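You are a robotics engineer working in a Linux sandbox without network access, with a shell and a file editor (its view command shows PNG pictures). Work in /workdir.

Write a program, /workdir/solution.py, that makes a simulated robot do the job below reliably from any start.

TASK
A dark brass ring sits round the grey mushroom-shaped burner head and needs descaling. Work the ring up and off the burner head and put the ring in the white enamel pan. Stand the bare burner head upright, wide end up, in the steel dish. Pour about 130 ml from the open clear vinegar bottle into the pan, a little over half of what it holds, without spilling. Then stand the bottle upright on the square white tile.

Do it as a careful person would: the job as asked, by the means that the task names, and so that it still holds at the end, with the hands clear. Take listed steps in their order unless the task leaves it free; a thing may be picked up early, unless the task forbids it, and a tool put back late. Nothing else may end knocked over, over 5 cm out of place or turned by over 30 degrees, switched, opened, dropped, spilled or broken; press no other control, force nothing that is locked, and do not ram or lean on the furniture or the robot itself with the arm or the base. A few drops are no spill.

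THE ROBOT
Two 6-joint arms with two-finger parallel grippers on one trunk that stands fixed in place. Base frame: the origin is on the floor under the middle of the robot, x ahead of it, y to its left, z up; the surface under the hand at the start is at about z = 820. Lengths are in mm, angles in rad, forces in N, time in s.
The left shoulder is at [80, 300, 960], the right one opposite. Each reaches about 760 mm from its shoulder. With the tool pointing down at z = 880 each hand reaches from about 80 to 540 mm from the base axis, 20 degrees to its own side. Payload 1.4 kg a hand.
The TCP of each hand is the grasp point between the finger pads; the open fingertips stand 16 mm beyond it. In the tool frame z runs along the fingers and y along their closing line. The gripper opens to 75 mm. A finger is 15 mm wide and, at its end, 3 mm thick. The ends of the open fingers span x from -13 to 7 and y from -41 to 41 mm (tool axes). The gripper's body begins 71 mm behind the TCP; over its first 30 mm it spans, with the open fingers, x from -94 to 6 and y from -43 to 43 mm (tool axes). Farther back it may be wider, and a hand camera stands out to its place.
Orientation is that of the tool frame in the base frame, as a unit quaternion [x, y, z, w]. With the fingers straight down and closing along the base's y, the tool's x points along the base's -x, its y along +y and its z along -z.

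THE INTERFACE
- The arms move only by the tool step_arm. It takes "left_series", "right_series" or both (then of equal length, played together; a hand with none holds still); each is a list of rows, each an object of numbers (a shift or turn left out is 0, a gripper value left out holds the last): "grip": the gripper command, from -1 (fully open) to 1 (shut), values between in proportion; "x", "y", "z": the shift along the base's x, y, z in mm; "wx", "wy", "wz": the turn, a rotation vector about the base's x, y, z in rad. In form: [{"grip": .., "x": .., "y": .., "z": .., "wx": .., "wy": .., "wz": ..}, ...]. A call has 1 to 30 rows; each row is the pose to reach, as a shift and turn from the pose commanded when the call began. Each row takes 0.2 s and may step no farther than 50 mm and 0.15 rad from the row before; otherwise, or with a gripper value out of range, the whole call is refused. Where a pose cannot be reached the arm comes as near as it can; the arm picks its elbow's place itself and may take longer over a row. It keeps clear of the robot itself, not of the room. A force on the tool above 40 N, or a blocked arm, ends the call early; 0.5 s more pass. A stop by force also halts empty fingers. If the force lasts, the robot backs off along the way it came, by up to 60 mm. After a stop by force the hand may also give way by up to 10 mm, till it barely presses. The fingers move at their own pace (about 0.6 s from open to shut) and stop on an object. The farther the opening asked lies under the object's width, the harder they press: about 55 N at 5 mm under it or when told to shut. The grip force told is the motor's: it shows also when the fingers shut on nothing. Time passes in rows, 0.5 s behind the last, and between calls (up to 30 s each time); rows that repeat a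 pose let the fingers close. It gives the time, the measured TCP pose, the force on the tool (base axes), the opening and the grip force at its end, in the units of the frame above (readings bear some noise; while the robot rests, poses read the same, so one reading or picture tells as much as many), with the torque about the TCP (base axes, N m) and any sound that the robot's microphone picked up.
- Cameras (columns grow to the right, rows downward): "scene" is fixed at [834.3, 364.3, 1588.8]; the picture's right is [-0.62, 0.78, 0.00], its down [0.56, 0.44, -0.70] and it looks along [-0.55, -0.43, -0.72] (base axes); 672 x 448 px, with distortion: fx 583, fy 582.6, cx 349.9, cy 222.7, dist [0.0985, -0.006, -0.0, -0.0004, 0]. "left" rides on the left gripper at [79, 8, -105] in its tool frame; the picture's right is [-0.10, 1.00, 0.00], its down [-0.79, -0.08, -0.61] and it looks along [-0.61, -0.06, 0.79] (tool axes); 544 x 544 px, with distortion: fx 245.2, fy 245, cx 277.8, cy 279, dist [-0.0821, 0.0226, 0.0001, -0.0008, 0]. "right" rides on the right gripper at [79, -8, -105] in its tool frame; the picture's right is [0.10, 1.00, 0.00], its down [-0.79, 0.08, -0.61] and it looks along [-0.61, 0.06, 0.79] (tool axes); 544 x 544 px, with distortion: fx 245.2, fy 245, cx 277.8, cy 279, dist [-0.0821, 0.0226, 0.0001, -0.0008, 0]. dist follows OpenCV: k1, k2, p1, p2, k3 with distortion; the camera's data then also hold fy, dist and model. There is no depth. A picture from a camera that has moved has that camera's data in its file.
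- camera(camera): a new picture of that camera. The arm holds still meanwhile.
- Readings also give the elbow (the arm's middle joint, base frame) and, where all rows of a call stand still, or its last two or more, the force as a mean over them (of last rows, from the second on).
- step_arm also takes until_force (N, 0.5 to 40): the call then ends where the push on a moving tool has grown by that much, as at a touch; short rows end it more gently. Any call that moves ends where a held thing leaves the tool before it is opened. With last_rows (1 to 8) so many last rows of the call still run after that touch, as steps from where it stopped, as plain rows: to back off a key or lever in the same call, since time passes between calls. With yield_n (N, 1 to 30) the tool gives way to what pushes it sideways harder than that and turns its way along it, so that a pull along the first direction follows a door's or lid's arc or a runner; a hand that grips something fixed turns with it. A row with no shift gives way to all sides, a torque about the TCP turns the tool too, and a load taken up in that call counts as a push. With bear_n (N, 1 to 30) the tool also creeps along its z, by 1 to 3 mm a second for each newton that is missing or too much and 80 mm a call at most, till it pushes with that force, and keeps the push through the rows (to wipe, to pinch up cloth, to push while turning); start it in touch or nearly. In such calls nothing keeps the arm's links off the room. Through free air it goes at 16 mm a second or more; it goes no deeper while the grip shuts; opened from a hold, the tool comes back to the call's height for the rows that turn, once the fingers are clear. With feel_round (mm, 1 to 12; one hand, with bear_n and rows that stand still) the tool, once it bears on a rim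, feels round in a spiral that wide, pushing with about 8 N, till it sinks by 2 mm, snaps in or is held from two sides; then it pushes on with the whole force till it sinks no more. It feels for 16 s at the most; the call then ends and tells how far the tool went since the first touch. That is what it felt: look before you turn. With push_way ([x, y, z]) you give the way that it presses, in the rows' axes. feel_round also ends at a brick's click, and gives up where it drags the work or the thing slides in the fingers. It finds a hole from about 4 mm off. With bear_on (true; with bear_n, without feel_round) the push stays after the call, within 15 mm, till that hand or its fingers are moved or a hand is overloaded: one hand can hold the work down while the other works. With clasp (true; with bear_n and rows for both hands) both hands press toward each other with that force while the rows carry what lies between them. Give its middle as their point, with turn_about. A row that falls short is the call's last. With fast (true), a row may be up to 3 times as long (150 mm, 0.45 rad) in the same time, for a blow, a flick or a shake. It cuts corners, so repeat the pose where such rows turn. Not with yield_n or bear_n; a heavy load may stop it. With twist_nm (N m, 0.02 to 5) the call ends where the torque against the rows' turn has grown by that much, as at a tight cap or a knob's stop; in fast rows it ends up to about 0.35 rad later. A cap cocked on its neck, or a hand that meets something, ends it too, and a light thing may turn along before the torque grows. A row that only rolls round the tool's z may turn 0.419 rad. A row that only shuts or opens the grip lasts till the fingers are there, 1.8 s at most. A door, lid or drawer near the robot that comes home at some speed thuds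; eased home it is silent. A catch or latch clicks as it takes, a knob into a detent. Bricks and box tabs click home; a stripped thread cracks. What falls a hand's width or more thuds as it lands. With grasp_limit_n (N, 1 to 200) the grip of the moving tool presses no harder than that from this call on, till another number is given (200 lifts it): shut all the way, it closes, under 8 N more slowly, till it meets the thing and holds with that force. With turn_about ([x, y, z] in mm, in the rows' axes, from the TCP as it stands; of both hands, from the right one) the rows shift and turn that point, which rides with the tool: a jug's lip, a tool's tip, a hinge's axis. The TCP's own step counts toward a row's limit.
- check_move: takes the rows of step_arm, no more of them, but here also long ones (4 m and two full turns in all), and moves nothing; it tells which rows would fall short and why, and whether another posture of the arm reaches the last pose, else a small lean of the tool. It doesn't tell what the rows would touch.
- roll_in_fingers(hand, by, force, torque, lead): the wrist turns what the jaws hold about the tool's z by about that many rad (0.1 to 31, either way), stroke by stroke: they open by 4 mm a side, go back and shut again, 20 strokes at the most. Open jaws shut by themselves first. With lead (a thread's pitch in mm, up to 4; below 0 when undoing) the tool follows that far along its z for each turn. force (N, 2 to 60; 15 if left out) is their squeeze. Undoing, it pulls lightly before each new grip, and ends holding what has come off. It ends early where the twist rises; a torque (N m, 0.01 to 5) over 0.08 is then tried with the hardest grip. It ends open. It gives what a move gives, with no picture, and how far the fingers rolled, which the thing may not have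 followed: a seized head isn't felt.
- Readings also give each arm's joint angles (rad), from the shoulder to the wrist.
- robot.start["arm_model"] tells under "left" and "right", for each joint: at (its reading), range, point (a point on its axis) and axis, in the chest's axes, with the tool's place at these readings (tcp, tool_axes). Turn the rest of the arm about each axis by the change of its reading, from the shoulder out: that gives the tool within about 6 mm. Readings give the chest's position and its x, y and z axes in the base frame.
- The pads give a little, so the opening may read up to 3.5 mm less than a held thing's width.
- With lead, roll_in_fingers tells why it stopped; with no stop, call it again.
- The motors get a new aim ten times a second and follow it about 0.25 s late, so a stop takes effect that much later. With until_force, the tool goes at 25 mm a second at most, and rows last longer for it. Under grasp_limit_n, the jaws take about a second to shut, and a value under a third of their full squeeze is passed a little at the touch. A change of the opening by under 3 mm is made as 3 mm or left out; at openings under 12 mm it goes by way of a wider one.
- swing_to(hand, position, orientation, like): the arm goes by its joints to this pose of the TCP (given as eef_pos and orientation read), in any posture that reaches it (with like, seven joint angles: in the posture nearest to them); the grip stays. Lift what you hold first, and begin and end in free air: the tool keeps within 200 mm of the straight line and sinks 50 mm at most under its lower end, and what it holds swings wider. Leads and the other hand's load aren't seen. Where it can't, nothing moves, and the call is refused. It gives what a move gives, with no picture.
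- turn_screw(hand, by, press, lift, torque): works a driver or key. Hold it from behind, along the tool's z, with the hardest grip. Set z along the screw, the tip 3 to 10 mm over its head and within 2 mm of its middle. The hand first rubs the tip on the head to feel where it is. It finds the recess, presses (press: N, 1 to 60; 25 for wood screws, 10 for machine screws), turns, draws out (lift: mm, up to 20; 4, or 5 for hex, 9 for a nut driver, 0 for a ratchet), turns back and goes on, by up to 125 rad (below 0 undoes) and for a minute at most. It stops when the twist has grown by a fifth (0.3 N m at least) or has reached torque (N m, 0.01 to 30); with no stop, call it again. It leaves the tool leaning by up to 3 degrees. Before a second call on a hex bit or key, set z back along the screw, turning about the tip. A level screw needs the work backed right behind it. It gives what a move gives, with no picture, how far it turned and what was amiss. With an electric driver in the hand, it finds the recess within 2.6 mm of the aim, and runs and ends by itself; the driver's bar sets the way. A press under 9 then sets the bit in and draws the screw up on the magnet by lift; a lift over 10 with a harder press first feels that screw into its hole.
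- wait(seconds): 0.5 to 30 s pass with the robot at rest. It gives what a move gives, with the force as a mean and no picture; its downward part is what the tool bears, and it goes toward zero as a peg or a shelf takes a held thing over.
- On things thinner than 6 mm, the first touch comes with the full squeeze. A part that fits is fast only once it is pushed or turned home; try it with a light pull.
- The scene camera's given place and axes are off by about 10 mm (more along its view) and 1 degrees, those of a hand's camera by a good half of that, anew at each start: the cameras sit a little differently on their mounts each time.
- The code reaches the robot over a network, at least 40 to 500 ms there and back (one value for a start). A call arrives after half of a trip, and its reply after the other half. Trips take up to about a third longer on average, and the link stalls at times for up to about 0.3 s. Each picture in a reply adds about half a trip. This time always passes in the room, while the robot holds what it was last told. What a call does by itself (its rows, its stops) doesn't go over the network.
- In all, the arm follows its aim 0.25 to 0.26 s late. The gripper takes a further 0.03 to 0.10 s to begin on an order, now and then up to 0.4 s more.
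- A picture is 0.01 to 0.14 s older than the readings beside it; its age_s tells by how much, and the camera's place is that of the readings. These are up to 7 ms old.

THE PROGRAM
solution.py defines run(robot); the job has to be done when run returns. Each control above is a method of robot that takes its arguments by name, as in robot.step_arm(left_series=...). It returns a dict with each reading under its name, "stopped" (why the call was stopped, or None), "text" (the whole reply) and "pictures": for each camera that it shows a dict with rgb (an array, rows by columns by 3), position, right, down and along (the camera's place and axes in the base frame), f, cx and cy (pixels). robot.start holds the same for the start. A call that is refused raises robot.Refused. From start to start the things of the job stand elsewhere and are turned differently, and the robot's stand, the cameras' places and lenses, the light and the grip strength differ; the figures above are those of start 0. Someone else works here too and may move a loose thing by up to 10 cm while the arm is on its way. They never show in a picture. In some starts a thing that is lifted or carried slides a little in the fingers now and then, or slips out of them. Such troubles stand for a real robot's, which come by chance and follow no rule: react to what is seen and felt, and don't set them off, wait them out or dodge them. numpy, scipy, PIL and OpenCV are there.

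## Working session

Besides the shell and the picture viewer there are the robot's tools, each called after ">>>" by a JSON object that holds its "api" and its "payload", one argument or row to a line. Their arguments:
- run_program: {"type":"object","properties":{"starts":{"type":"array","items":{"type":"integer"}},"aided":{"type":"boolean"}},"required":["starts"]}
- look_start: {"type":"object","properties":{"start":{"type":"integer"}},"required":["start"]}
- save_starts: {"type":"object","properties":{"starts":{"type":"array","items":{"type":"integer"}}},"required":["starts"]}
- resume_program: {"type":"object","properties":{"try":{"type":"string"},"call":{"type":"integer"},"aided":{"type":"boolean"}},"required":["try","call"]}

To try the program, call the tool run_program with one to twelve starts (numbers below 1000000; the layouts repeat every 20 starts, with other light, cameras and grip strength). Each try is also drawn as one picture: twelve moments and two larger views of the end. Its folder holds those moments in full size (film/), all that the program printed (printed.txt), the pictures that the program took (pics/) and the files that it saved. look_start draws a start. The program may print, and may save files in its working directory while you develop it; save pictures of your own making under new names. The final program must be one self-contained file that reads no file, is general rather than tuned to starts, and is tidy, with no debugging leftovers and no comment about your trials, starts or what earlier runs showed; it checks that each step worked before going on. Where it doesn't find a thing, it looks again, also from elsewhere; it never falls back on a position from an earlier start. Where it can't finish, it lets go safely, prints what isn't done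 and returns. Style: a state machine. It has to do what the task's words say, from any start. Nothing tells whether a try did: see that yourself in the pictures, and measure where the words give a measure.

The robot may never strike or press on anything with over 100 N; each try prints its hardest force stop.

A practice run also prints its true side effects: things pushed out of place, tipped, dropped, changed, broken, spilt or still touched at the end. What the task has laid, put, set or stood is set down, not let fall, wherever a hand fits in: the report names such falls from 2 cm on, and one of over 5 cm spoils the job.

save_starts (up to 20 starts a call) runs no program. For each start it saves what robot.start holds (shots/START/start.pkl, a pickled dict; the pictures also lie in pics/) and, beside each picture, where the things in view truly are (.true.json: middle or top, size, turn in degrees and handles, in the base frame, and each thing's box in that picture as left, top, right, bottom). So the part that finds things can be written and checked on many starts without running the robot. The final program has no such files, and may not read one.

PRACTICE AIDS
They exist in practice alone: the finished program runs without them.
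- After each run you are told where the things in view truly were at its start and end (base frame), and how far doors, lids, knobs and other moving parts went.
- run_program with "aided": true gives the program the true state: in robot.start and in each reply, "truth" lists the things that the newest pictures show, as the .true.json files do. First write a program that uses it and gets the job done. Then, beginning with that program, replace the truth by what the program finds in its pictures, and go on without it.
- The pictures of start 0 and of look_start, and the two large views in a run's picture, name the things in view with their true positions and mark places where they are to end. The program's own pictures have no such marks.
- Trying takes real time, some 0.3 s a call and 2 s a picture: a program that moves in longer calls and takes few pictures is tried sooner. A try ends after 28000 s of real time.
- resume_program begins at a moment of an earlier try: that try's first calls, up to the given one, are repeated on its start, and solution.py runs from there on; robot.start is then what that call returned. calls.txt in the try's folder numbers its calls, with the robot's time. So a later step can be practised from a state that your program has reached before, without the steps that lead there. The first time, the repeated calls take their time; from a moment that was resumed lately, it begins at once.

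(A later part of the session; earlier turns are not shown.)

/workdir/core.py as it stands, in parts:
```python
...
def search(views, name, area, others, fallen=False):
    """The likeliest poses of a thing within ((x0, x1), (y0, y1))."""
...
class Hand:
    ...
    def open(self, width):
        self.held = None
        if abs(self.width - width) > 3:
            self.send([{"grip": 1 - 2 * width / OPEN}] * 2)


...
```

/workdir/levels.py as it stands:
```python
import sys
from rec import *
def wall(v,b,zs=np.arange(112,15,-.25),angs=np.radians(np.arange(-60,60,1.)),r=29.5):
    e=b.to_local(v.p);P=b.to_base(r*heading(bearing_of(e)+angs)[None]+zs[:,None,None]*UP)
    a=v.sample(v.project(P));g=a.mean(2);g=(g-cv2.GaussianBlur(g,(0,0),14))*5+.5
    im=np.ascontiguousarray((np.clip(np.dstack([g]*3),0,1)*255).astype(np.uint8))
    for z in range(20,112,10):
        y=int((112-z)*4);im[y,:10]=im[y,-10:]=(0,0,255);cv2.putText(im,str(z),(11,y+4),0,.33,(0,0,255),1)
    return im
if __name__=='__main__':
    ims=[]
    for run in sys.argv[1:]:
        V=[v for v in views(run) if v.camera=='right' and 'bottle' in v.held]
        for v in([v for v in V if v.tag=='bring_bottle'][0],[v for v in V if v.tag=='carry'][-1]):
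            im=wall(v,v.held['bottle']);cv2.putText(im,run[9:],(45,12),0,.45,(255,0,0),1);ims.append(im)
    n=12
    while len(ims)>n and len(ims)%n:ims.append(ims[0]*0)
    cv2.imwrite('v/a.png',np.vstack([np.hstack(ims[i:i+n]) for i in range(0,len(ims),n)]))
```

>>> {"api": "run_program", "payload": {
  "starts": [400100,411201,422302,433403,444504,455605,466706,477807,488908,490009,501110,512211]
}}

```text
start 400100: the program ran to its end; ended at 199 s after 142 calls; force stops 0; side effects: none; picture: runs/026_start400100/film.png
truly, at the start (base frame, mm): brass collar middle [500.0, 0.0, 837.0], turned -90.0 degrees; enamel soaking pan middle [630.0, 10.0, 848.0], turned -90.0 degrees; stove burner head middle [500.0, 0.0, 845.0], turned -90.0 degrees; steel parts dish middle [464.0, 202.0, 841.0], turned -96.0 degrees; vinegar bottle middle [452.0, -110.0, 907.0], turned -109.0 degrees; glue drip tile middle [443.0, -213.0, 823.0], turned -93.0 degrees; vinegar bottle cap middle [560.0, -250.0, 827.0], turned -90.0 degrees; vice jaw middle [418.0, 480.0, 890.0], slid to 0.0 (shut 0.0, open 80.0); vice screw bar middle [343.0, 480.0, 866.0], turned to 0.0 degrees (shut 0.0, open 200.0); filler cap middle [713.0, -353.0, 968.0], turned -90.0 degrees; pressure lantern middle [790.0, -350.0, 1052.0], turned -90.0 degrees; plywood work stand middle [800.0, -369.0, 852.0], turned -84.0 degrees; lantern bail middle [820.0, -392.0, 1003.0], turned to -0.0 degrees (shut 0.0, open 160.0)
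truly, at the end (base frame, mm): brass collar middle [634.0, 11.0, 841.0], turned -103.0 degrees; enamel soaking pan middle [630.0, 10.0, 848.0], turned -90.0 degrees; stove burner head middle [462.0, 203.0, 859.0], turned -89.0 degrees; steel parts dish middle [464.0, 202.0, 841.0], turned -96.0 degrees; vinegar bottle middle [444.0, -214.0, 913.0], turned -123.0 degrees; glue drip tile middle [443.0, -213.0, 823.0], turned -93.0 degrees; vinegar bottle cap middle [560.0, -250.0, 827.0], turned -90.0 degrees; vice jaw middle [418.0, 480.0, 890.0], slid to 0.0 (shut 0.0, open 80.0); vice screw bar middle [343.0, 480.0, 866.0], turned to 0.0 degrees (shut 0.0, open 200.0); filler cap middle [713.0, -353.0, 968.0], turned -90.0 degrees; looped generator tube middle [780.0, -354.0, 1069.0], turned -90.0 degrees; lantern mantle middle [801.0, -326.0, 1089.0], turned -90.0 degrees; generator jam nut middle [792.0, -356.0, 1023.0], turned to 0.0 degrees (shut 0.0, open 1440.0); half-inch spanner middle [742.0, 170.0, 823.0], turned 1.0 degrees
truly, parts that move: vice jaw slides from 0 (shut) to 80 (open) mm: 0 at the start, 0 to 0 on the way, 0 at the end; vice screw bar turns from 0 (shut) to 200 (open) degrees: 0 at the start, 0 to 0 on the way, 0 at the end; lantern bail turns from 0 (shut) to 160 (open) degrees: -0 at the start, -0 to -0 on the way, -0 at the end; generator jam nut turns from 0 (shut) to 1440 (open) degrees: 0 at the start, 0 to 0 on the way, 0 at the end; fuel valve wheel turns from 0 (shut) to 180 (open) degrees: 0 at the start, 0 to 0 on the way, 0 at the end
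About 136 ml have been poured.

start 411201: the program ran to its end; ended at 246 s after 176 calls; force stops 0; side effects: none; picture: runs/026_start411201/film.png
truly, at the start (base frame, mm): brass collar middle [500.0, 0.0, 837.0], turned -90.0 degrees; enamel soaking pan middle [630.0, 10.0, 848.0], turned -90.0 degrees; stove burner head middle [500.0, 0.0, 845.0], turned -90.0 degrees; steel parts dish middle [564.0, 201.0, 841.0], turned 173.0 degrees; vinegar bottle middle [571.0, -153.0, 907.0], turned 160.0 degrees; glue drip tile middle [453.0, -113.0, 823.0], turned 99.0 degrees; vinegar bottle cap middle [560.0, -250.0, 827.0], turned -90.0 degrees; vice jaw middle [418.0, 480.0, 890.0], slid to 0.0 (shut 0.0, open 80.0); vice screw bar middle [343.0, 480.0, 866.0], turned to 0.0 degrees (shut 0.0, open 200.0); filler cap middle [713.0, -353.0, 968.0], turned -90.0 degrees; half-inch spanner middle [742.0, 170.0, 823.0], turned 1.0 degrees; three-eighths spanner middle [742.0, 120.0, 823.0], turned -6.0 degrees; pressure lantern middle [790.0, -350.0, 1052.0], turned -90.0 degrees; plywood work stand middle [800.0, -369.0, 852.0], turned -84.0 degrees; lantern bail middle [820.0, -392.0, 1003.0], turned to -0.0 degrees (shut 0.0, open 160.0)
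truly, at the end (base frame, mm): brass collar middle [630.0, 11.0, 841.0], turned -89.0 degrees; enamel soaking pan middle [630.0, 10.0, 848.0], turned -90.0 degrees; stove burner head middle [565.0, 202.0, 859.0], turned -88.0 degrees; steel parts dish middle [564.0, 201.0, 841.0], turned 173.0 degrees; vinegar bottle middle [453.0, -113.0, 913.0], turned 172.0 degrees; glue drip tile middle [453.0, -113.0, 823.0], turned 99.0 degrees; vinegar bottle cap middle [560.0, -250.0, 827.0], turned -90.0 degrees; vice jaw middle [418.0, 480.0, 890.0], slid to 0.0 (shut 0.0, open 80.0); vice screw bar middle [343.0, 480.0, 866.0], turned to 0.0 degrees (shut 0.0, open 200.0); filler cap middle [713.0, -353.0, 968.0], turned -90.0 degrees; looped generator tube middle [780.0, -354.0, 1069.0], turned -90.0 degrees
truly, parts that move: vice jaw slides from 0 (shut) to 80 (open) mm: 0 at the start, 0 to 0 on the way, 0 at the end; vice screw bar turns from 0 (shut) to 200 (open) degrees: 0 at the start, 0 to 0 on the way, 0 at the end; lantern bail turns from 0 (shut) to 160 (open) degrees: -0 at the start, -0 to -0 on the way, -0 at the end; generator jam nut turns from 0 (shut) to 1440 (open) degrees: 0 at the start, 0 to 0 on the way, 0 at the end; left mantle holder turns from 0 (shut) to 8 (open) degrees: 0 at the start, 0 to 0 on the way, 0 at the end
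carry: stopped in row 6 (left hand): the held thing left the tool; the commanded pose is now the measured one
About 132 ml have been poured.

start 422302: the program ran to its end; ended at 208 s after 143 calls; force stops 0; side effects: none; picture: runs/026_start422302/film.png
truly, at the start (base frame, mm): brass collar middle [500.0, 0.0, 837.0], turned -90.0 degrees; enamel soaking pan middle [630.0, 10.0, 848.0], turned -90.0 degrees; stove burner head middle [500.0, 0.0, 845.0], turned -90.0 degrees; steel parts dish middle [505.0, 202.0, 841.0], turned -160.0 degrees; vinegar bottle middle [582.0, -169.0, 907.0], turned -93.0 degrees; glue drip tile middle [473.0, -273.0, 823.0], turned 113.0 degrees; vinegar bottle cap middle [560.0, -250.0, 827.0], turned -90.0 degrees; vice jaw middle [418.0, 480.0, 890.0], slid to 0.0 (shut 0.0, open 80.0); vice screw bar middle [343.0, 480.0, 866.0], turned to 0.0 degrees (shut 0.0, open 200.0); half-inch spanner middle [742.0, 170.0, 823.0], turned 1.0 degrees; three-eighths spanner middle [742.0, 120.0, 823.0], turned -6.0 degrees; pressure lantern middle [790.0, -350.0, 1052.0], turned -90.0 degrees; plywood work stand middle [800.0, -369.0, 852.0], turned -84.0 degrees; lantern bail middle [820.0, -392.0, 1003.0], turned to -0.0 degrees (shut 0.0, open 160.0); hard foam pad middle [830.0, -128.0, 840.0], turned -90.0 degrees
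truly, at the end (base frame, mm): brass collar middle [633.0, 13.0, 841.0], turned -102.0 degrees; enamel soaking pan middle [630.0, 10.0, 848.0], turned -90.0 degrees; stove burner head middle [506.0, 201.0, 859.0], turned -89.0 degrees; steel parts dish middle [505.0, 202.0, 841.0], turned -160.0 degrees; vinegar bottle middle [478.0, -273.0, 913.0], turned -103.0 degrees; glue drip tile middle [473.0, -273.0, 823.0], turned 113.0 degrees; vinegar bottle cap middle [560.0, -250.0, 827.0], turned -90.0 degrees; vice jaw middle [418.0, 480.0, 890.0], slid to 0.0 (shut 0.0, open 80.0); vice screw bar middle [343.0, 480.0, 866.0], turned to 0.0 degrees (shut 0.0, open 200.0); filler cap middle [713.0, -353.0, 968.0], turned -90.0 degrees; looped generator tube middle [780.0, -354.0, 1069.0], turned -90.0 degrees; lantern mantle middle [801.0, -326.0, 1089.0], turned -90.0 degrees; generator jam nut middle [792.0, -356.0, 1023.0], turned to 0.0 degrees (shut 0.0, open 1440.0)
truly, parts that move: vice jaw slides from 0 (shut) to 80 (open) mm: 0 at the start, 0 to 0 on the way, 0 at the end; vice screw bar turns from 0 (shut) to 200 (open) degrees: 0 at the start, 0 to 0 on the way, 0 at the end; lantern bail turns from 0 (shut) to 160 (open) degrees: -0 at the start, -0 to -0 on the way, -0 at the end; generator jam nut turns from 0 (shut) to 1440 (open) degrees: 0 at the start, 0 to 0 on the way, 0 at the end; left mantle holder turns from 0 (shut) to 8 (open) degrees: 0 at the start, 0 to 0 on the way, 0 at the end; fuel valve wheel turns from 0 (shut) to 180 (open) degrees: 0 at the start, 0 to 0 on the way, 0 at the end
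About 134 ml have been poured.

start 433403: the program ran to its end; ended at 265 s after 167 calls; force stops 0; side effects: none; picture: runs/026_start433403/film.png
truly, at the start (base frame, mm): brass collar middle [550.0, 0.0, 837.0], turned -90.0 degrees; enamel soaking pan middle [680.0, 10.0, 848.0], turned -90.0 degrees; stove burner head middle [550.0, 0.0, 845.0], turned -90.0 degrees; steel parts dish middle [494.0, 136.0, 841.0], turned 10.0 degrees; vinegar bottle middle [580.0, -161.0, 907.0], turned -160.0 degrees; glue drip tile middle [468.0, -185.0, 823.0], turned 103.0 degrees; vice screw bar middle [393.0, 480.0, 866.0], turned to 0.0 degrees (shut 0.0, open 200.0); vice jaw middle [468.0, 480.0, 890.0], slid to 0.0 (shut 0.0, open 80.0); vinegar bottle cap middle [610.0, -250.0, 827.0], turned -90.0 degrees; filler cap middle [763.0, -353.0, 968.0], turned -90.0 degrees; half-inch spanner middle [792.0, 170.0, 823.0], turned 1.0 degrees; three-eighths spanner middle [792.0, 120.0, 823.0], turned -6.0 degrees
truly, at the end (base frame, mm): brass collar middle [676.0, 5.0, 841.0], turned -91.0 degrees; enamel soaking pan middle [678.0, 7.0, 848.0], turned -89.0 degrees; stove burner head middle [498.0, 141.0, 859.0], turned -66.0 degrees; steel parts dish middle [494.0, 136.0, 841.0], turned 10.0 degrees; vinegar bottle middle [468.0, -184.0, 913.0], turned -167.0 degrees; glue drip tile middle [468.0, -185.0, 823.0], turned 103.0 degrees; vice screw bar middle [393.0, 480.0, 866.0], turned to 0.0 degrees (shut 0.0, open 200.0); vinegar bottle cap middle [610.0, -250.0, 827.0], turned -90.0 degrees; vice jaw middle [468.0, 480.0, 890.0], slid to 0.0 (shut 0.0, open 80.0); filler cap middle [763.0, -353.0, 968.0], turned -90.0 degrees
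truly, parts that move: vice screw bar turns from 0 (shut) to 200 (open) degrees: 0 at the start, 0 to 0 on the way, 0 at the end; vice jaw slides from 0 (shut) to 80 (open) mm: 0 at the start, 0 to 0 on the way, 0 at the end; generator jam nut turns from 0 (shut) to 1440 (open) degrees: 0 at the start, 0 to 0 on the way, 0 at the end; right mantle holder turns from 0 (shut) to 8 (open) degrees: -0 at the start, -0 to -0 on the way, -0 at the end; lantern bail turns from 0 (shut) to 160 (open) degrees: -0 at the start, -0 to -0 on the way, -0 at the end; left mantle holder turns from 0 (shut) to 8 (open) degrees: 0 at the start, 0 to 0 on the way, 0 at the end
lift: stopped in row 8 (right hand): the held thing left the tool; the commanded pose is now the measured one
About 134 ml have been poured.

start 444504: the program ran to its end; ended at 244 s after 175 calls; force stops 0; side effects: none; picture: runs/026_start444504/film.png
truly, at the start (base frame, mm): brass collar middle [550.0, 0.0, 837.0], turned -90.0 degrees; enamel soaking pan middle [680.0, 10.0, 848.0], turned -90.0 degrees; stove burner head middle [550.0, 0.0, 845.0], turned -90.0 degrees; steel parts dish middle [616.0, 201.0, 841.0], turned 3.0 degrees; vinegar bottle middle [641.0, -172.0, 907.0], turned -151.0 degrees; glue drip tile middle [498.0, -222.0, 823.0], turned -43.0 degrees; vice screw bar middle [393.0, 480.0, 866.0], turned to 0.0 degrees (shut 0.0, open 200.0); vice jaw middle [468.0, 480.0, 890.0], slid to 0.0 (shut 0.0, open 80.0); vinegar bottle cap middle [610.0, -250.0, 827.0], turned -90.0 degrees; filler cap middle [763.0, -353.0, 968.0], turned -90.0 degrees; half-inch spanner middle [792.0, 170.0, 823.0], turned 1.0 degrees; three-eighths spanner middle [792.0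, 120.0, 823.0], turned -6.0 degrees
truly, at the end (base frame, mm): brass collar middle [679.0, 12.0, 841.0], turned -83.0 degrees; enamel soaking pan middle [680.0, 10.0, 848.0], turned -90.0 degrees; stove burner head middle [617.0, 203.0, 859.0], turned -90.0 degrees; steel parts dish middle [616.0, 201.0, 841.0], turned 3.0 degrees; vinegar bottle middle [504.0, -221.0, 913.0], turned -153.0 degrees; glue drip tile middle [498.0, -222.0, 823.0], turned -43.0 degrees; vice screw bar middle [393.0, 480.0, 866.0], turned to 0.0 degrees (shut 0.0, open 200.0); vice jaw middle [468.0, 480.0, 890.0], slid to 0.0 (shut 0.0, open 80.0); vinegar bottle cap middle [610.0, -250.0, 827.0], turned -90.0 degrees; filler cap middle [763.0, -353.0, 968.0], turned -90.0 degrees
truly, parts that move: vice screw bar turns from 0 (shut) to 200 (open) degrees: 0 at the start, 0 to 0 on the way, 0 at the end; vice jaw slides from 0 (shut) to 80 (open) mm: 0 at the start, 0 to 0 on the way, 0 at the end; generator jam nut turns from 0 (shut) to 1440 (open) degrees: 0 at the start, 0 to 0 on the way, 0 at the end; left mantle holder turns from 0 (shut) to 8 (open) degrees: 0 at the start, 0 to 0 on the way, 0 at the end; lantern bail turns from 0 (shut) to 160 (open) degrees: -0 at the start, -0 to -0 on the way, -0 at the end; fuel valve wheel turns from 0 (shut) to 180 (open) degrees: 0 at the start, 0 to 0 on the way, 0 at the end
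About 132 ml have been poured.

start 455605: the program ran to its end; ended at 199 s after 143 calls; force stops 0; side effects: none; picture: runs/026_start455605/film.png
truly, at the start (base frame, mm): brass collar middle [550.0, 0.0, 837.0], turned -90.0 degrees; enamel soaking pan middle [680.0, 10.0, 848.0], turned -90.0 degrees; stove burner head middle [550.0, 0.0, 845.0], turned -90.0 degrees; steel parts dish middle [558.0, 209.0, 841.0], turned -107.0 degrees; vinegar bottle middle [579.0, -163.0, 907.0], turned 75.0 degrees; glue drip tile middle [466.0, -130.0, 823.0], turned 4.0 degrees; vice screw bar middle [393.0, 480.0, 866.0], turned to 0.0 degrees (shut 0.0, open 200.0); vice jaw middle [468.0, 480.0, 890.0], slid to 0.0 (shut 0.0, open 80.0); vinegar bottle cap middle [610.0, -250.0, 827.0], turned -90.0 degrees; half-inch spanner middle [792.0, 170.0, 823.0], turned 1.0 degrees; three-eighths spanner middle [792.0, 120.0, 823.0], turned -6.0 degrees
truly, at the end (base frame, mm): brass collar middle [680.0, 6.0, 841.0], turned -83.0 degrees; enamel soaking pan middle [680.0, 10.0, 848.0], turned -90.0 degrees; stove burner head middle [560.0, 211.0, 859.0], turned -90.0 degrees; steel parts dish middle [558.0, 209.0, 841.0], turned -107.0 degrees; vinegar bottle middle [465.0, -130.0, 913.0], turned 84.0 degrees; glue drip tile middle [466.0, -130.0, 823.0], turned 4.0 degrees; vice screw bar middle [393.0, 480.0, 866.0], turned to 0.0 degrees (shut 0.0, open 200.0); vice jaw middle [468.0, 480.0, 890.0], slid to 0.0 (shut 0.0, open 80.0); vinegar bottle cap middle [610.0, -250.0, 827.0], turned -90.0 degrees; filler cap middle [763.0, -353.0, 968.0], turned -90.0 degrees
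truly, parts that move: vice screw bar turns from 0 (shut) to 200 (open) degrees: 0 at the start, 0 to 0 on the way, 0 at the end; vice jaw slides from 0 (shut) to 80 (open) mm: 0 at the start, 0 to 0 on the way, 0 at the end; generator jam nut turns from 0 (shut) to 1440 (open) degrees: 0 at the start, 0 to 0 on the way, 0 at the end; left mantle holder turns from 0 (shut) to 8 (open) degrees: 0 at the start, 0 to 0 on the way, 0 at the end; lantern bail turns from 0 (shut) to 160 (open) degrees: -0 at the start, -0 to -0 on the way, -0 at the end
About 130 ml have been poured.

start 466706: the program ran to its end; ended at 193 s after 138 calls; force stops 0; side effects: none; picture: runs/026_start466706/film.png
truly, at the start (base frame, mm): brass collar middle [500.0, 50.0, 837.0], turned -90.0 degrees; enamel soaking pan middle [630.0, 60.0, 848.0], turned -90.0 degrees; stove burner head middle [500.0, 50.0, 845.0], turned -90.0 degrees; steel parts dish middle [530.0, 220.0, 841.0], turned -90.0 degrees; vinegar bottle middle [580.0, -111.0, 907.0], turned 6.0 degrees; glue drip tile middle [421.0, -173.0, 823.0], turned -138.0 degrees; vinegar bottle cap middle [560.0, -200.0, 827.0], turned -90.0 degrees; vice jaw middle [418.0, 530.0, 890.0], slid to 0.0 (shut 0.0, open 80.0); vice screw bar middle [343.0, 530.0, 866.0], turned to 0.0 degrees (shut 0.0, open 200.0); half-inch spanner middle [742.0, 220.0, 823.0], turned 1.0 degrees; three-eighths spanner middle [742.0, 170.0, 823.0], turned -6.0 degrees; plywood work stand middle [800.0, -319.0, 852.0], turned -84.0 degrees; pressure lantern middle [790.0, -300.0, 1052.0], turned -90.0 degrees; brass hand pump middle [680.0, -630.0, 830.0], turned 90.0 degrees; lantern bail middle [820.0, -342.0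, 1003.0], turned to -0.0 degrees (shut 0.0, open 160.0)
truly, at the end (base frame, mm): brass collar middle [632.0, 60.0, 841.0], turned -94.0 degrees; enamel soaking pan middle [630.0, 60.0, 848.0], turned -90.0 degrees; stove burner head middle [535.0, 220.0, 859.0], turned -90.0 degrees; steel parts dish middle [530.0, 220.0, 841.0], turned -90.0 degrees; vinegar bottle middle [422.0, -173.0, 913.0], turned -14.0 degrees; glue drip tile middle [421.0, -173.0, 823.0], turned -138.0 degrees; vinegar bottle cap middle [560.0, -200.0, 827.0], turned -90.0 degrees; vice jaw middle [418.0, 530.0, 890.0], slid to 0.0 (shut 0.0, open 80.0); vice screw bar middle [343.0, 530.0, 866.0], turned to 0.0 degrees (shut 0.0, open 200.0); filler cap middle [713.0, -303.0, 968.0], turned -90.0 degrees; looped generator tube middle [780.0, -304.0, 1069.0], turned -90.0 degrees; lantern mantle middle [801.0, -276.0, 1089.0], turned -90.0 degrees; left mantle holder middle [801.0, -278.0, 1112.0], turned to 0.0 degrees (shut 0.0, open 8.0); lantern mantle middle [801.0, -319.0, 1088.0], turned -90.0 degrees; right mantle holder middle [801.0, -321.0, 1112.0], turned to -0.0 degrees (shut 0.0, open 8.0); half-inch spanner middle [742.0, 220.0, 823.0], turned 1.0 degrees
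truly, parts that move: vice jaw slides from 0 (shut) to 80 (open) mm: 0 at the start, 0 to 0 on the way, 0 at the end; vice screw bar turns from 0 (shut) to 200 (open) degrees: 0 at the start, 0 to 0 on the way, 0 at the end; lantern bail turns from 0 (shut) to 160 (open) degrees: -0 at the start, -0 to -0 on the way, -0 at the end; left mantle holder turns from 0 (shut) to 8 (open) degrees: 0 at the start, 0 to 0 on the way, 0 at the end; right mantle holder turns from 0 (shut) to 8 (open) degrees: -0 at the start, -0 to -0 on the way, -0 at the end; generator jam nut turns from 0 (shut) to 1440 (open) degrees: 0 at the start, 0 to 0 on the way, 0 at the end; fuel valve wheel turns from 0 (shut) to 180 (open) degrees: 0 at the start, 0 to 0 on the way, 0 at the end
About 126 ml have been poured.

start 477807: the program ran to its end; ended at 252 s after 178 calls; force stops 0; side effects: none; picture: runs/026_start477807/film.png
truly, at the start (base frame, mm): brass collar middle [450.0, -50.0, 837.0], turned -90.0 degrees; enamel soaking pan middle [580.0, -40.0, 848.0], turned -90.0 degrees; stove burner head middle [450.0, -50.0, 845.0], turned -90.0 degrees; steel parts dish middle [389.0, 85.0, 841.0], turned 79.0 degrees; vinegar bottle middle [537.0, -213.0, 907.0], turned 71.0 degrees; glue drip tile middle [411.0, -289.0, 823.0], turned 55.0 degrees; vinegar bottle cap middle [510.0, -300.0, 827.0], turned -90.0 degrees; vice jaw middle [368.0, 430.0, 890.0], slid to 0.0 (shut 0.0, open 80.0); vice screw bar middle [293.0, 430.0, 866.0], turned to 0.0 degrees (shut 0.0, open 200.0); half-inch spanner middle [692.0, 120.0, 823.0], turned 1.0 degrees; filler cap middle [663.0, -403.0, 968.0], turned -90.0 degrees; three-eighths spanner middle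 [692.0, 70.0, 823.0], turned -6.0 degrees; steel stove plate middle [850.0, 280.0, 824.0], turned -96.0 degrees; pressure lantern middle [740.0, -400.0, 1052.0], turned -90.0 degrees; plywood work stand middle [750.0, -419.0, 852.0], turned -84.0 degrees; hard foam pad middle [780.0, -178.0, 840.0], turned -90.0 degrees
truly, at the end (base frame, mm): brass collar middle [581.0, -41.0, 841.0], turned -8.0 degrees; enamel soaking pan middle [580.0, -40.0, 848.0], turned -90.0 degrees; stove burner head middle [392.0, 84.0, 859.0], turned -52.0 degrees; steel parts dish middle [389.0, 85.0, 841.0], turned 79.0 degrees; vinegar bottle middle [415.0, -290.0, 913.0], turned 30.0 degrees; glue drip tile middle [411.0, -289.0, 823.0], turned 55.0 degrees; vice jaw middle [368.0, 430.0, 890.0], slid to 0.0 (shut 0.0, open 80.0); vinegar bottle cap middle [510.0, -300.0, 827.0], turned -90.0 degrees; vice screw bar middle [293.0, 430.0, 866.0], turned to 0.0 degrees (shut 0.0, open 200.0); filler cap middle [663.0, -403.0, 968.0], turned -90.0 degrees; half-inch spanner middle [692.0, 120.0, 823.0], turned 1.0 degrees; looped generator tube middle [730.0, -404.0, 1069.0], turned -90.0 degrees; lantern mantle middle [751.0, -376.0, 1089.0], turned -90.0 degrees; three-eighths spanner middle [692.0, 70.0, 823.0], turned -6.0 degrees; left mantle holder middle [751.0, -378.0, 1112.0], turned to 0.0 degrees (shut 0.0, open 8.0); generator jam nut middle [742.0, -406.0, 1023.0], turned to 0.0 degrees (shut 0.0, open 1440.0)
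truly, parts that move: vice jaw slides from 0 (shut) to 80 (open) mm: 0 at the start, 0 to 0 on the way, 0 at the end; vice screw bar turns from 0 (shut) to 200 (open) degrees: 0 at the start, 0 to 0 on the way, 0 at the end; fuel valve wheel turns from 0 (shut) to 180 (open) degrees: 0 at the start, 0 to 0 on the way, 0 at the end; left mantle holder turns from 0 (shut) to 8 (open) degrees: 0 at the start, 0 to 0 on the way, 0 at the end; generator jam nut turns from 0 (shut) to 1440 (open) degrees: 0 at the start, 0 to 0 on the way, 0 at the end; lantern bail turns from 0 (shut) to 160 (open) degrees: -0 at the start, -0 to -0 on the way, -0 at the end
lift: stopped in row 12 (right hand): the held thing left the tool; the commanded pose is now the measured one
About 132 ml have been poured.

start 488908: the program ran to its end; ended at 200 s after 144 calls; force stops 0; side effects: none; picture: runs/026_start488908/film.png
truly, at the start (base frame, mm): brass collar middle [550.0, -50.0, 837.0], turned -90.0 degrees; enamel soaking pan middle [680.0, -40.0, 848.0], turned -90.0 degrees; stove burner head middle [550.0, -50.0, 845.0], turned -90.0 degrees; steel parts dish middle [592.0, 137.0, 841.0], turned -180.0 degrees; vinegar bottle middle [620.0, -203.0, 907.0], turned -31.0 degrees; glue drip tile middle [506.0, -244.0, 823.0], turned -68.0 degrees; vice screw bar middle [393.0, 430.0, 866.0], turned to 0.0 degrees (shut 0.0, open 200.0); vice jaw middle [468.0, 430.0, 890.0], slid to 0.0 (shut 0.0, open 80.0); filler cap middle [763.0, -403.0, 968.0], turned -90.0 degrees
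truly, at the end (base frame, mm): brass collar middle [680.0, -42.0, 841.0], turned -84.0 degrees; enamel soaking pan middle [680.0, -40.0, 848.0], turned -90.0 degrees; stove burner head middle [590.0, 138.0, 859.0], turned -93.0 degrees; steel parts dish middle [592.0, 137.0, 841.0], turned -180.0 degrees; vinegar bottle middle [511.0, -243.0, 913.0], turned -34.0 degrees; glue drip tile middle [506.0, -244.0, 823.0], turned -68.0 degrees; vice screw bar middle [393.0, 430.0, 866.0], turned to 0.0 degrees (shut 0.0, open 200.0); vice jaw middle [468.0, 430.0, 890.0], slid to 0.0 (shut 0.0, open 80.0); vinegar bottle cap middle [610.0, -300.0, 827.0], turned -90.0 degrees; filler cap middle [763.0, -403.0, 968.0], turned -90.0 degrees
truly, parts that move: vice screw bar turns from 0 (shut) to 200 (open) degrees: 0 at the start, 0 to 0 on the way, 0 at the end; vice jaw slides from 0 (shut) to 80 (open) mm: 0 at the start, 0 to 0 on the way, 0 at the end; generator jam nut turns from 0 (shut) to 1440 (open) degrees: 0 at the start, 0 to 0 on the way, 0 at the end; left mantle holder turns from 0 (shut) to 8 (open) degrees: 0 at the start, 0 to 0 on the way, 0 at the end; lantern bail turns from 0 (shut) to 160 (open) degrees: -0 at the start, -0 to -0 on the way, -0 at the end
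About 133 ml have been poured.

start 490009: the program ran to its end; ended at 280 s after 153 calls; force stops 0; side effects: none; picture: runs/026_start490009/film.png
truly, at the start (base frame, mm): brass collar middle [550.0, -100.0, 837.0], turned -90.0 degrees; enamel soaking pan middle [680.0, -90.0, 848.0], turned -90.0 degrees; stove burner head middle [550.0, -100.0, 845.0], turned -90.0 degrees; steel parts dish middle [492.0, 24.0, 841.0], turned -176.0 degrees; vinegar bottle middle [655.0, -236.0, 907.0], turned -97.0 degrees; glue drip tile middle [486.0, -291.0, 823.0], turned -82.0 degrees; vice screw bar middle [393.0, 380.0, 866.0], turned to 0.0 degrees (shut 0.0, open 200.0); vice jaw middle [468.0, 380.0, 890.0], slid to 0.0 (shut 0.0, open 80.0); vinegar bottle cap middle [610.0, -350.0, 827.0], turned -90.0 degrees; filler cap middle [763.0, -453.0, 968.0], turned -90.0 degrees
truly, at the end (base frame, mm): brass collar middle [683.0, -91.0, 841.0], turned -92.0 degrees; enamel soaking pan middle [680.0, -90.0, 848.0], turned -90.0 degrees; stove burner head middle [489.0, 22.0, 859.0], turned -76.0 degrees; steel parts dish middle [492.0, 24.0, 841.0], turned -176.0 degrees; vinegar bottle middle [490.0, -293.0, 913.0], turned -102.0 degrees; glue drip tile middle [486.0, -291.0, 823.0], turned -82.0 degrees; vice screw bar middle [393.0, 380.0, 866.0], turned to 0.0 degrees (shut 0.0, open 200.0); vice jaw middle [468.0, 380.0, 890.0], slid to 0.0 (shut 0.0, open 80.0); vinegar bottle cap middle [610.0, -350.0, 827.0], turned -90.0 degrees
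truly, parts that move: vice screw bar turns from 0 (shut) to 200 (open) degrees: 0 at the start, 0 to 0 on the way, 0 at the end; vice jaw slides from 0 (shut) to 80 (open) mm: 0 at the start, 0 to 0 on the way, 0 at the end; generator jam nut turns from 0 (shut) to 1440 (open) degrees: 0 at the start, 0 to 0 on the way, 0 at the end; left mantle holder turns from 0 (shut) to 8 (open) degrees: 0 at the start, 0 to 0 on the way, 0 at the end; lantern bail turns from 0 (shut) to 160 (open) degrees: -0 at the start, -0 to -0 on the way, -0 at the end
About 137 ml have been poured.

start 501110: the program ran to its end; ended at 265 s after 148 calls; force stops 0; side effects: none; picture: runs/026_start501110/film.png
truly, at the start (base frame, mm): brass collar middle [500.0, 0.0, 837.0], turned -90.0 degrees; enamel soaking pan middle [630.0, 10.0, 848.0], turned -90.0 degrees; stove burner head middle [500.0, 0.0, 845.0], turned -90.0 degrees; steel parts dish middle [489.0, 186.0, 841.0], turned -95.0 degrees; vinegar bottle middle [601.0, -164.0, 907.0], turned -94.0 degrees; glue drip tile middle [422.0, -264.0, 823.0], turned -31.0 degrees; vinegar bottle cap middle [560.0, -250.0, 827.0], turned -90.0 degrees; vice jaw middle [418.0, 480.0, 890.0], slid to 0.0 (shut 0.0, open 80.0); vice screw bar middle [343.0, 480.0, 866.0], turned to 0.0 degrees (shut 0.0, open 200.0); half-inch spanner middle [742.0, 170.0, 823.0], turned 1.0 degrees; three-eighths spanner middle [742.0, 120.0, 823.0], turned -6.0 degrees; pressure lantern middle [790.0, -350.0, 1052.0], turned -90.0 degrees; plywood work stand middle [800.0, -369.0, 852.0], turned -84.0 degrees; lantern bail middle [820.0, -392.0, 1003.0], turned to -0.0 degrees (shut 0.0, open 160.0); hard foam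 pad middle [830.0, -128.0, 840.0], turned -90.0 degrees
truly, at the end (base frame, mm): brass collar middle [633.0, 10.0, 841.0], turned -103.0 degrees; enamel soaking pan middle [630.0, 10.0, 848.0], turned -90.0 degrees; stove burner head middle [492.0, 186.0, 859.0], turned -91.0 degrees; steel parts dish middle [489.0, 186.0, 841.0], turned -95.0 degrees; vinegar bottle middle [425.0, -266.0, 913.0], turned -120.0 degrees; glue drip tile middle [422.0, -264.0, 823.0], turned -31.0 degrees; vinegar bottle cap middle [560.0, -250.0, 827.0], turned -90.0 degrees; vice jaw middle [418.0, 480.0, 890.0], slid to 0.0 (shut 0.0, open 80.0); vice screw bar middle [343.0, 480.0, 866.0], turned to 0.0 degrees (shut 0.0, open 200.0); filler cap middle [713.0, -353.0, 968.0], turned -90.0 degrees; looped generator tube middle [780.0, -354.0, 1069.0], turned -90.0 degrees; lantern mantle middle [801.0, -326.0, 1089.0], turned -90.0 degrees; generator jam nut middle [792.0, -356.0, 1023.0], turned to 0.0 degrees (shut 0.0, open 1440.0); left mantle holder middle [801.0, -328.0, 1112.0], turned to 0.0 degrees (shut 0.0, open 8.0); half-inch spanner middle [742.0, 170.0, 823.0], turned 1.0 degrees
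truly, parts that move: vice jaw slides from 0 (shut) to 80 (open) mm: 0 at the start, 0 to 0 on the way, 0 at the end; vice screw bar turns from 0 (shut) to 200 (open) degrees: 0 at the start, 0 to 0 on the way, 0 at the end; lantern bail turns from 0 (shut) to 160 (open) degrees: -0 at the start, -0 to -0 on the way, -0 at the end; generator jam nut turns from 0 (shut) to 1440 (open) degrees: 0 at the start, 0 to 0 on the way, 0 at the end; left mantle holder turns from 0 (shut) to 8 (open) degrees: 0 at the start, 0 to 0 on the way, 0 at the end; fuel valve wheel turns from 0 (shut) to 180 (open) degrees: 0 at the start, 0 to 0 on the way, 0 at the end
About 134 ml have been poured.

start 512211: the program ran to its end; ended at 189 s after 138 calls; force stops 0; side effects: none; picture: runs/026_start512211/film.png
truly, at the start (base frame, mm): brass collar middle [450.0, 0.0, 837.0], turned -90.0 degrees; enamel soaking pan middle [580.0, 10.0, 848.0], turned -90.0 degrees; stove burner head middle [450.0, 0.0, 845.0], turned -90.0 degrees; steel parts dish middle [451.0, 207.0, 841.0], turned 169.0 degrees; vinegar bottle middle [573.0, -129.0, 907.0], turned 132.0 degrees; glue drip tile middle [375.0, -160.0, 823.0], turned -64.0 degrees; vinegar bottle cap middle [510.0, -250.0, 827.0], turned -90.0 degrees; vice jaw middle [368.0, 480.0, 890.0], slid to 0.0 (shut 0.0, open 80.0); vice screw bar middle [293.0, 480.0, 866.0], turned to 0.0 degrees (shut 0.0, open 200.0); half-inch spanner middle [692.0, 170.0, 823.0], turned 1.0 degrees; three-eighths spanner middle [692.0, 120.0, 823.0], turned -6.0 degrees; pressure lantern middle [740.0, -350.0, 1052.0], turned -90.0 degrees; plywood work stand middle [750.0, -369.0, 852.0], turned -84.0 degrees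; fuel valve wheel middle [754.0, -426.0, 989.0], turned to 0.0 degrees (shut 0.0, open 180.0); lantern bail middle [770.0, -392.0, 1003.0], turned to -0.0 degrees (shut 0.0, open 160.0); hard foam pad middle [780.0, -128.0, 840.0], turned -90.0 degrees
truly, at the end (base frame, mm): brass collar middle [580.0, 10.0, 841.0], turned -87.0 degrees; enamel soaking pan middle [580.0, 10.0, 848.0], turned -90.0 degrees; stove burner head middle [448.0, 208.0, 859.0], turned -97.0 degrees; steel parts dish middle [451.0, 207.0, 841.0], turned 169.0 degrees; vinegar bottle middle [376.0, -158.0, 913.0], turned 117.0 degrees; glue drip tile middle [375.0, -160.0, 823.0], turned -64.0 degrees; vinegar bottle cap middle [510.0, -250.0, 827.0], turned -90.0 degrees; vice jaw middle [368.0, 480.0, 890.0], slid to 0.0 (shut 0.0, open 80.0); vice screw bar middle [293.0, 480.0, 866.0], turned to 0.0 degrees (shut 0.0, open 200.0); filler cap middle [663.0, -353.0, 968.0], turned -90.0 degrees; looped generator tube middle [730.0, -354.0, 1069.0], turned -90.0 degrees; lantern mantle middle [751.0, -326.0, 1089.0], turned -90.0 degrees; generator jam nut middle [742.0, -356.0, 1023.0], turned to 0.0 degrees (shut 0.0, open 1440.0); left mantle holder middle [751.0, -328.0, 1112.0], turned to 0.0 degrees (shut 0.0, open 8.0); half-inch spanner middle [692.0, 170.0, 823.0], turned 1.0 degrees; three-eighths spanner middle [692.0, 120.0, 823.0], turned -6.0 degrees
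truly, parts that move: vice jaw slides from 0 (shut) to 80 (open) mm: 0 at the start, 0 to 0 on the way, 0 at the end; vice screw bar turns from 0 (shut) to 200 (open) degrees: 0 at the start, 0 to 0 on the way, 0 at the end; fuel valve wheel turns from 0 (shut) to 180 (open) degrees: 0 at the start, 0 to 0 on the way, 0 at the end; lantern bail turns from 0 (shut) to 160 (open) degrees: -0 at the start, -0 to -0 on the way, -0 at the end; generator jam nut turns from 0 (shut) to 1440 (open) degrees: 0 at the start, 0 to 0 on the way, 0 at the end; left mantle holder turns from 0 (shut) to 8 (open) degrees: 0 at the start, 0 to 0 on the way, 0 at the end
About 132 ml have been poured.
```

```bash
cd /workdir; cat levels2.py; python levels2.py $(ls runs | grep ^026_); for r in 026_start490009 026_start501110 026_start444504; do echo $r; head -3 runs/$r/calls.txt | cut -c1-150; python - <<E
import re
L=[l for l in open('runs/$r/calls.txt')];prev=0
for l in L:
    m=re.search(r'([\d.]+) s',l)
    if m:
        t=float(m[1])
        if t-prev>9:print('  gap %.0f'%(t-prev),l[:100].strip())
        prev=t
E
done
```

```text
"""bottle level before/after from a plain run's pics -> v/a.png"""
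import sys,glob,json,os
from core import *
from levels import wall
Rm=Rotation.from_matrix(np.array([[0.10,1.0,0.0],[-0.79,0.08,-0.61],[-0.61,0.06,0.79]]).T).as_matrix();pm=np.array([79.,-8,-105])
def load(f):
    j=json.load(open(f[:-4]+'.json'));j['rgb']=cv2.imread(f)[...,::-1];v=View('right',j)
    R=v.R@Rm.T;p=v.p-R@pm;best=None
    for pitch in(20,15,10):
        b=planned_hold('bottle',GRASPS['bottle'][0],pitch).moved(p,R)
        b=fit_free(v,fit_free(v,b,(0.05,6.)),(0.02,3.));s=v.support(b)[0]
        if best is None or s>best[0]:best=s,b
    return v,best[1],best[0]
def pick(run):
    calls=[l.split() for l in open(f'runs/{run}/calls.txt') if l[0].isdigit()]
    cams=[int(c[0]) for c in calls if c[-1]=='camera'];w=[int(c[0]) for c in calls if c[-1]=='wait'][0]
    files=sorted([f for f in glob.glob(f'runs/{run}/pics/*.png') if not os.path.basename(f).startswith('000')],key=lambda f:int(os.path.basename(f).split('_')[0]))
    assert len(files)==len(cams)
    R=[(c,f) for c,f in zip(cams,files) if f.endswith('right.png')]
    return [f for c,f in R if c<w][-2],R[-3][1]
if __name__=='__main__':
    ims=[]
    for run in sys.argv[1:]:
        for f in pick(run):
            v,b,s=load(f);im=wall(v,b,zs=np.arange(112,15,-.25),angs=np.radians(np.arange(-68,68,1.)));cv2.putText(im,run[9:]+' %.2f'%s,(45,12),0,.45,(255,0,0),1);ims.append(im)
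    n=12
    while len(ims)>n and len(ims)%n:ims.append(ims[0]*0)
    cv2.imwrite('v/a.png',np.vstack([np.hstack(ims[i:i+n]) for i in range(0,len(ims),n)]))
026_start490009
1 4.4 s step_arm
2 8.8 s step_arm
3 9.3 s camera
  gap 15 7 27.3 s step_arm
026_start501110
1 4.5 s step_arm
2 8.8 s step_arm
3 9.3 s camera
  gap 16 7 28.2 s step_arm
026_start444504
1 3.8 s step_arm
2 7.8 s step_arm
3 7.9 s camera
  gap 15 7 23.8 s step_arm
```

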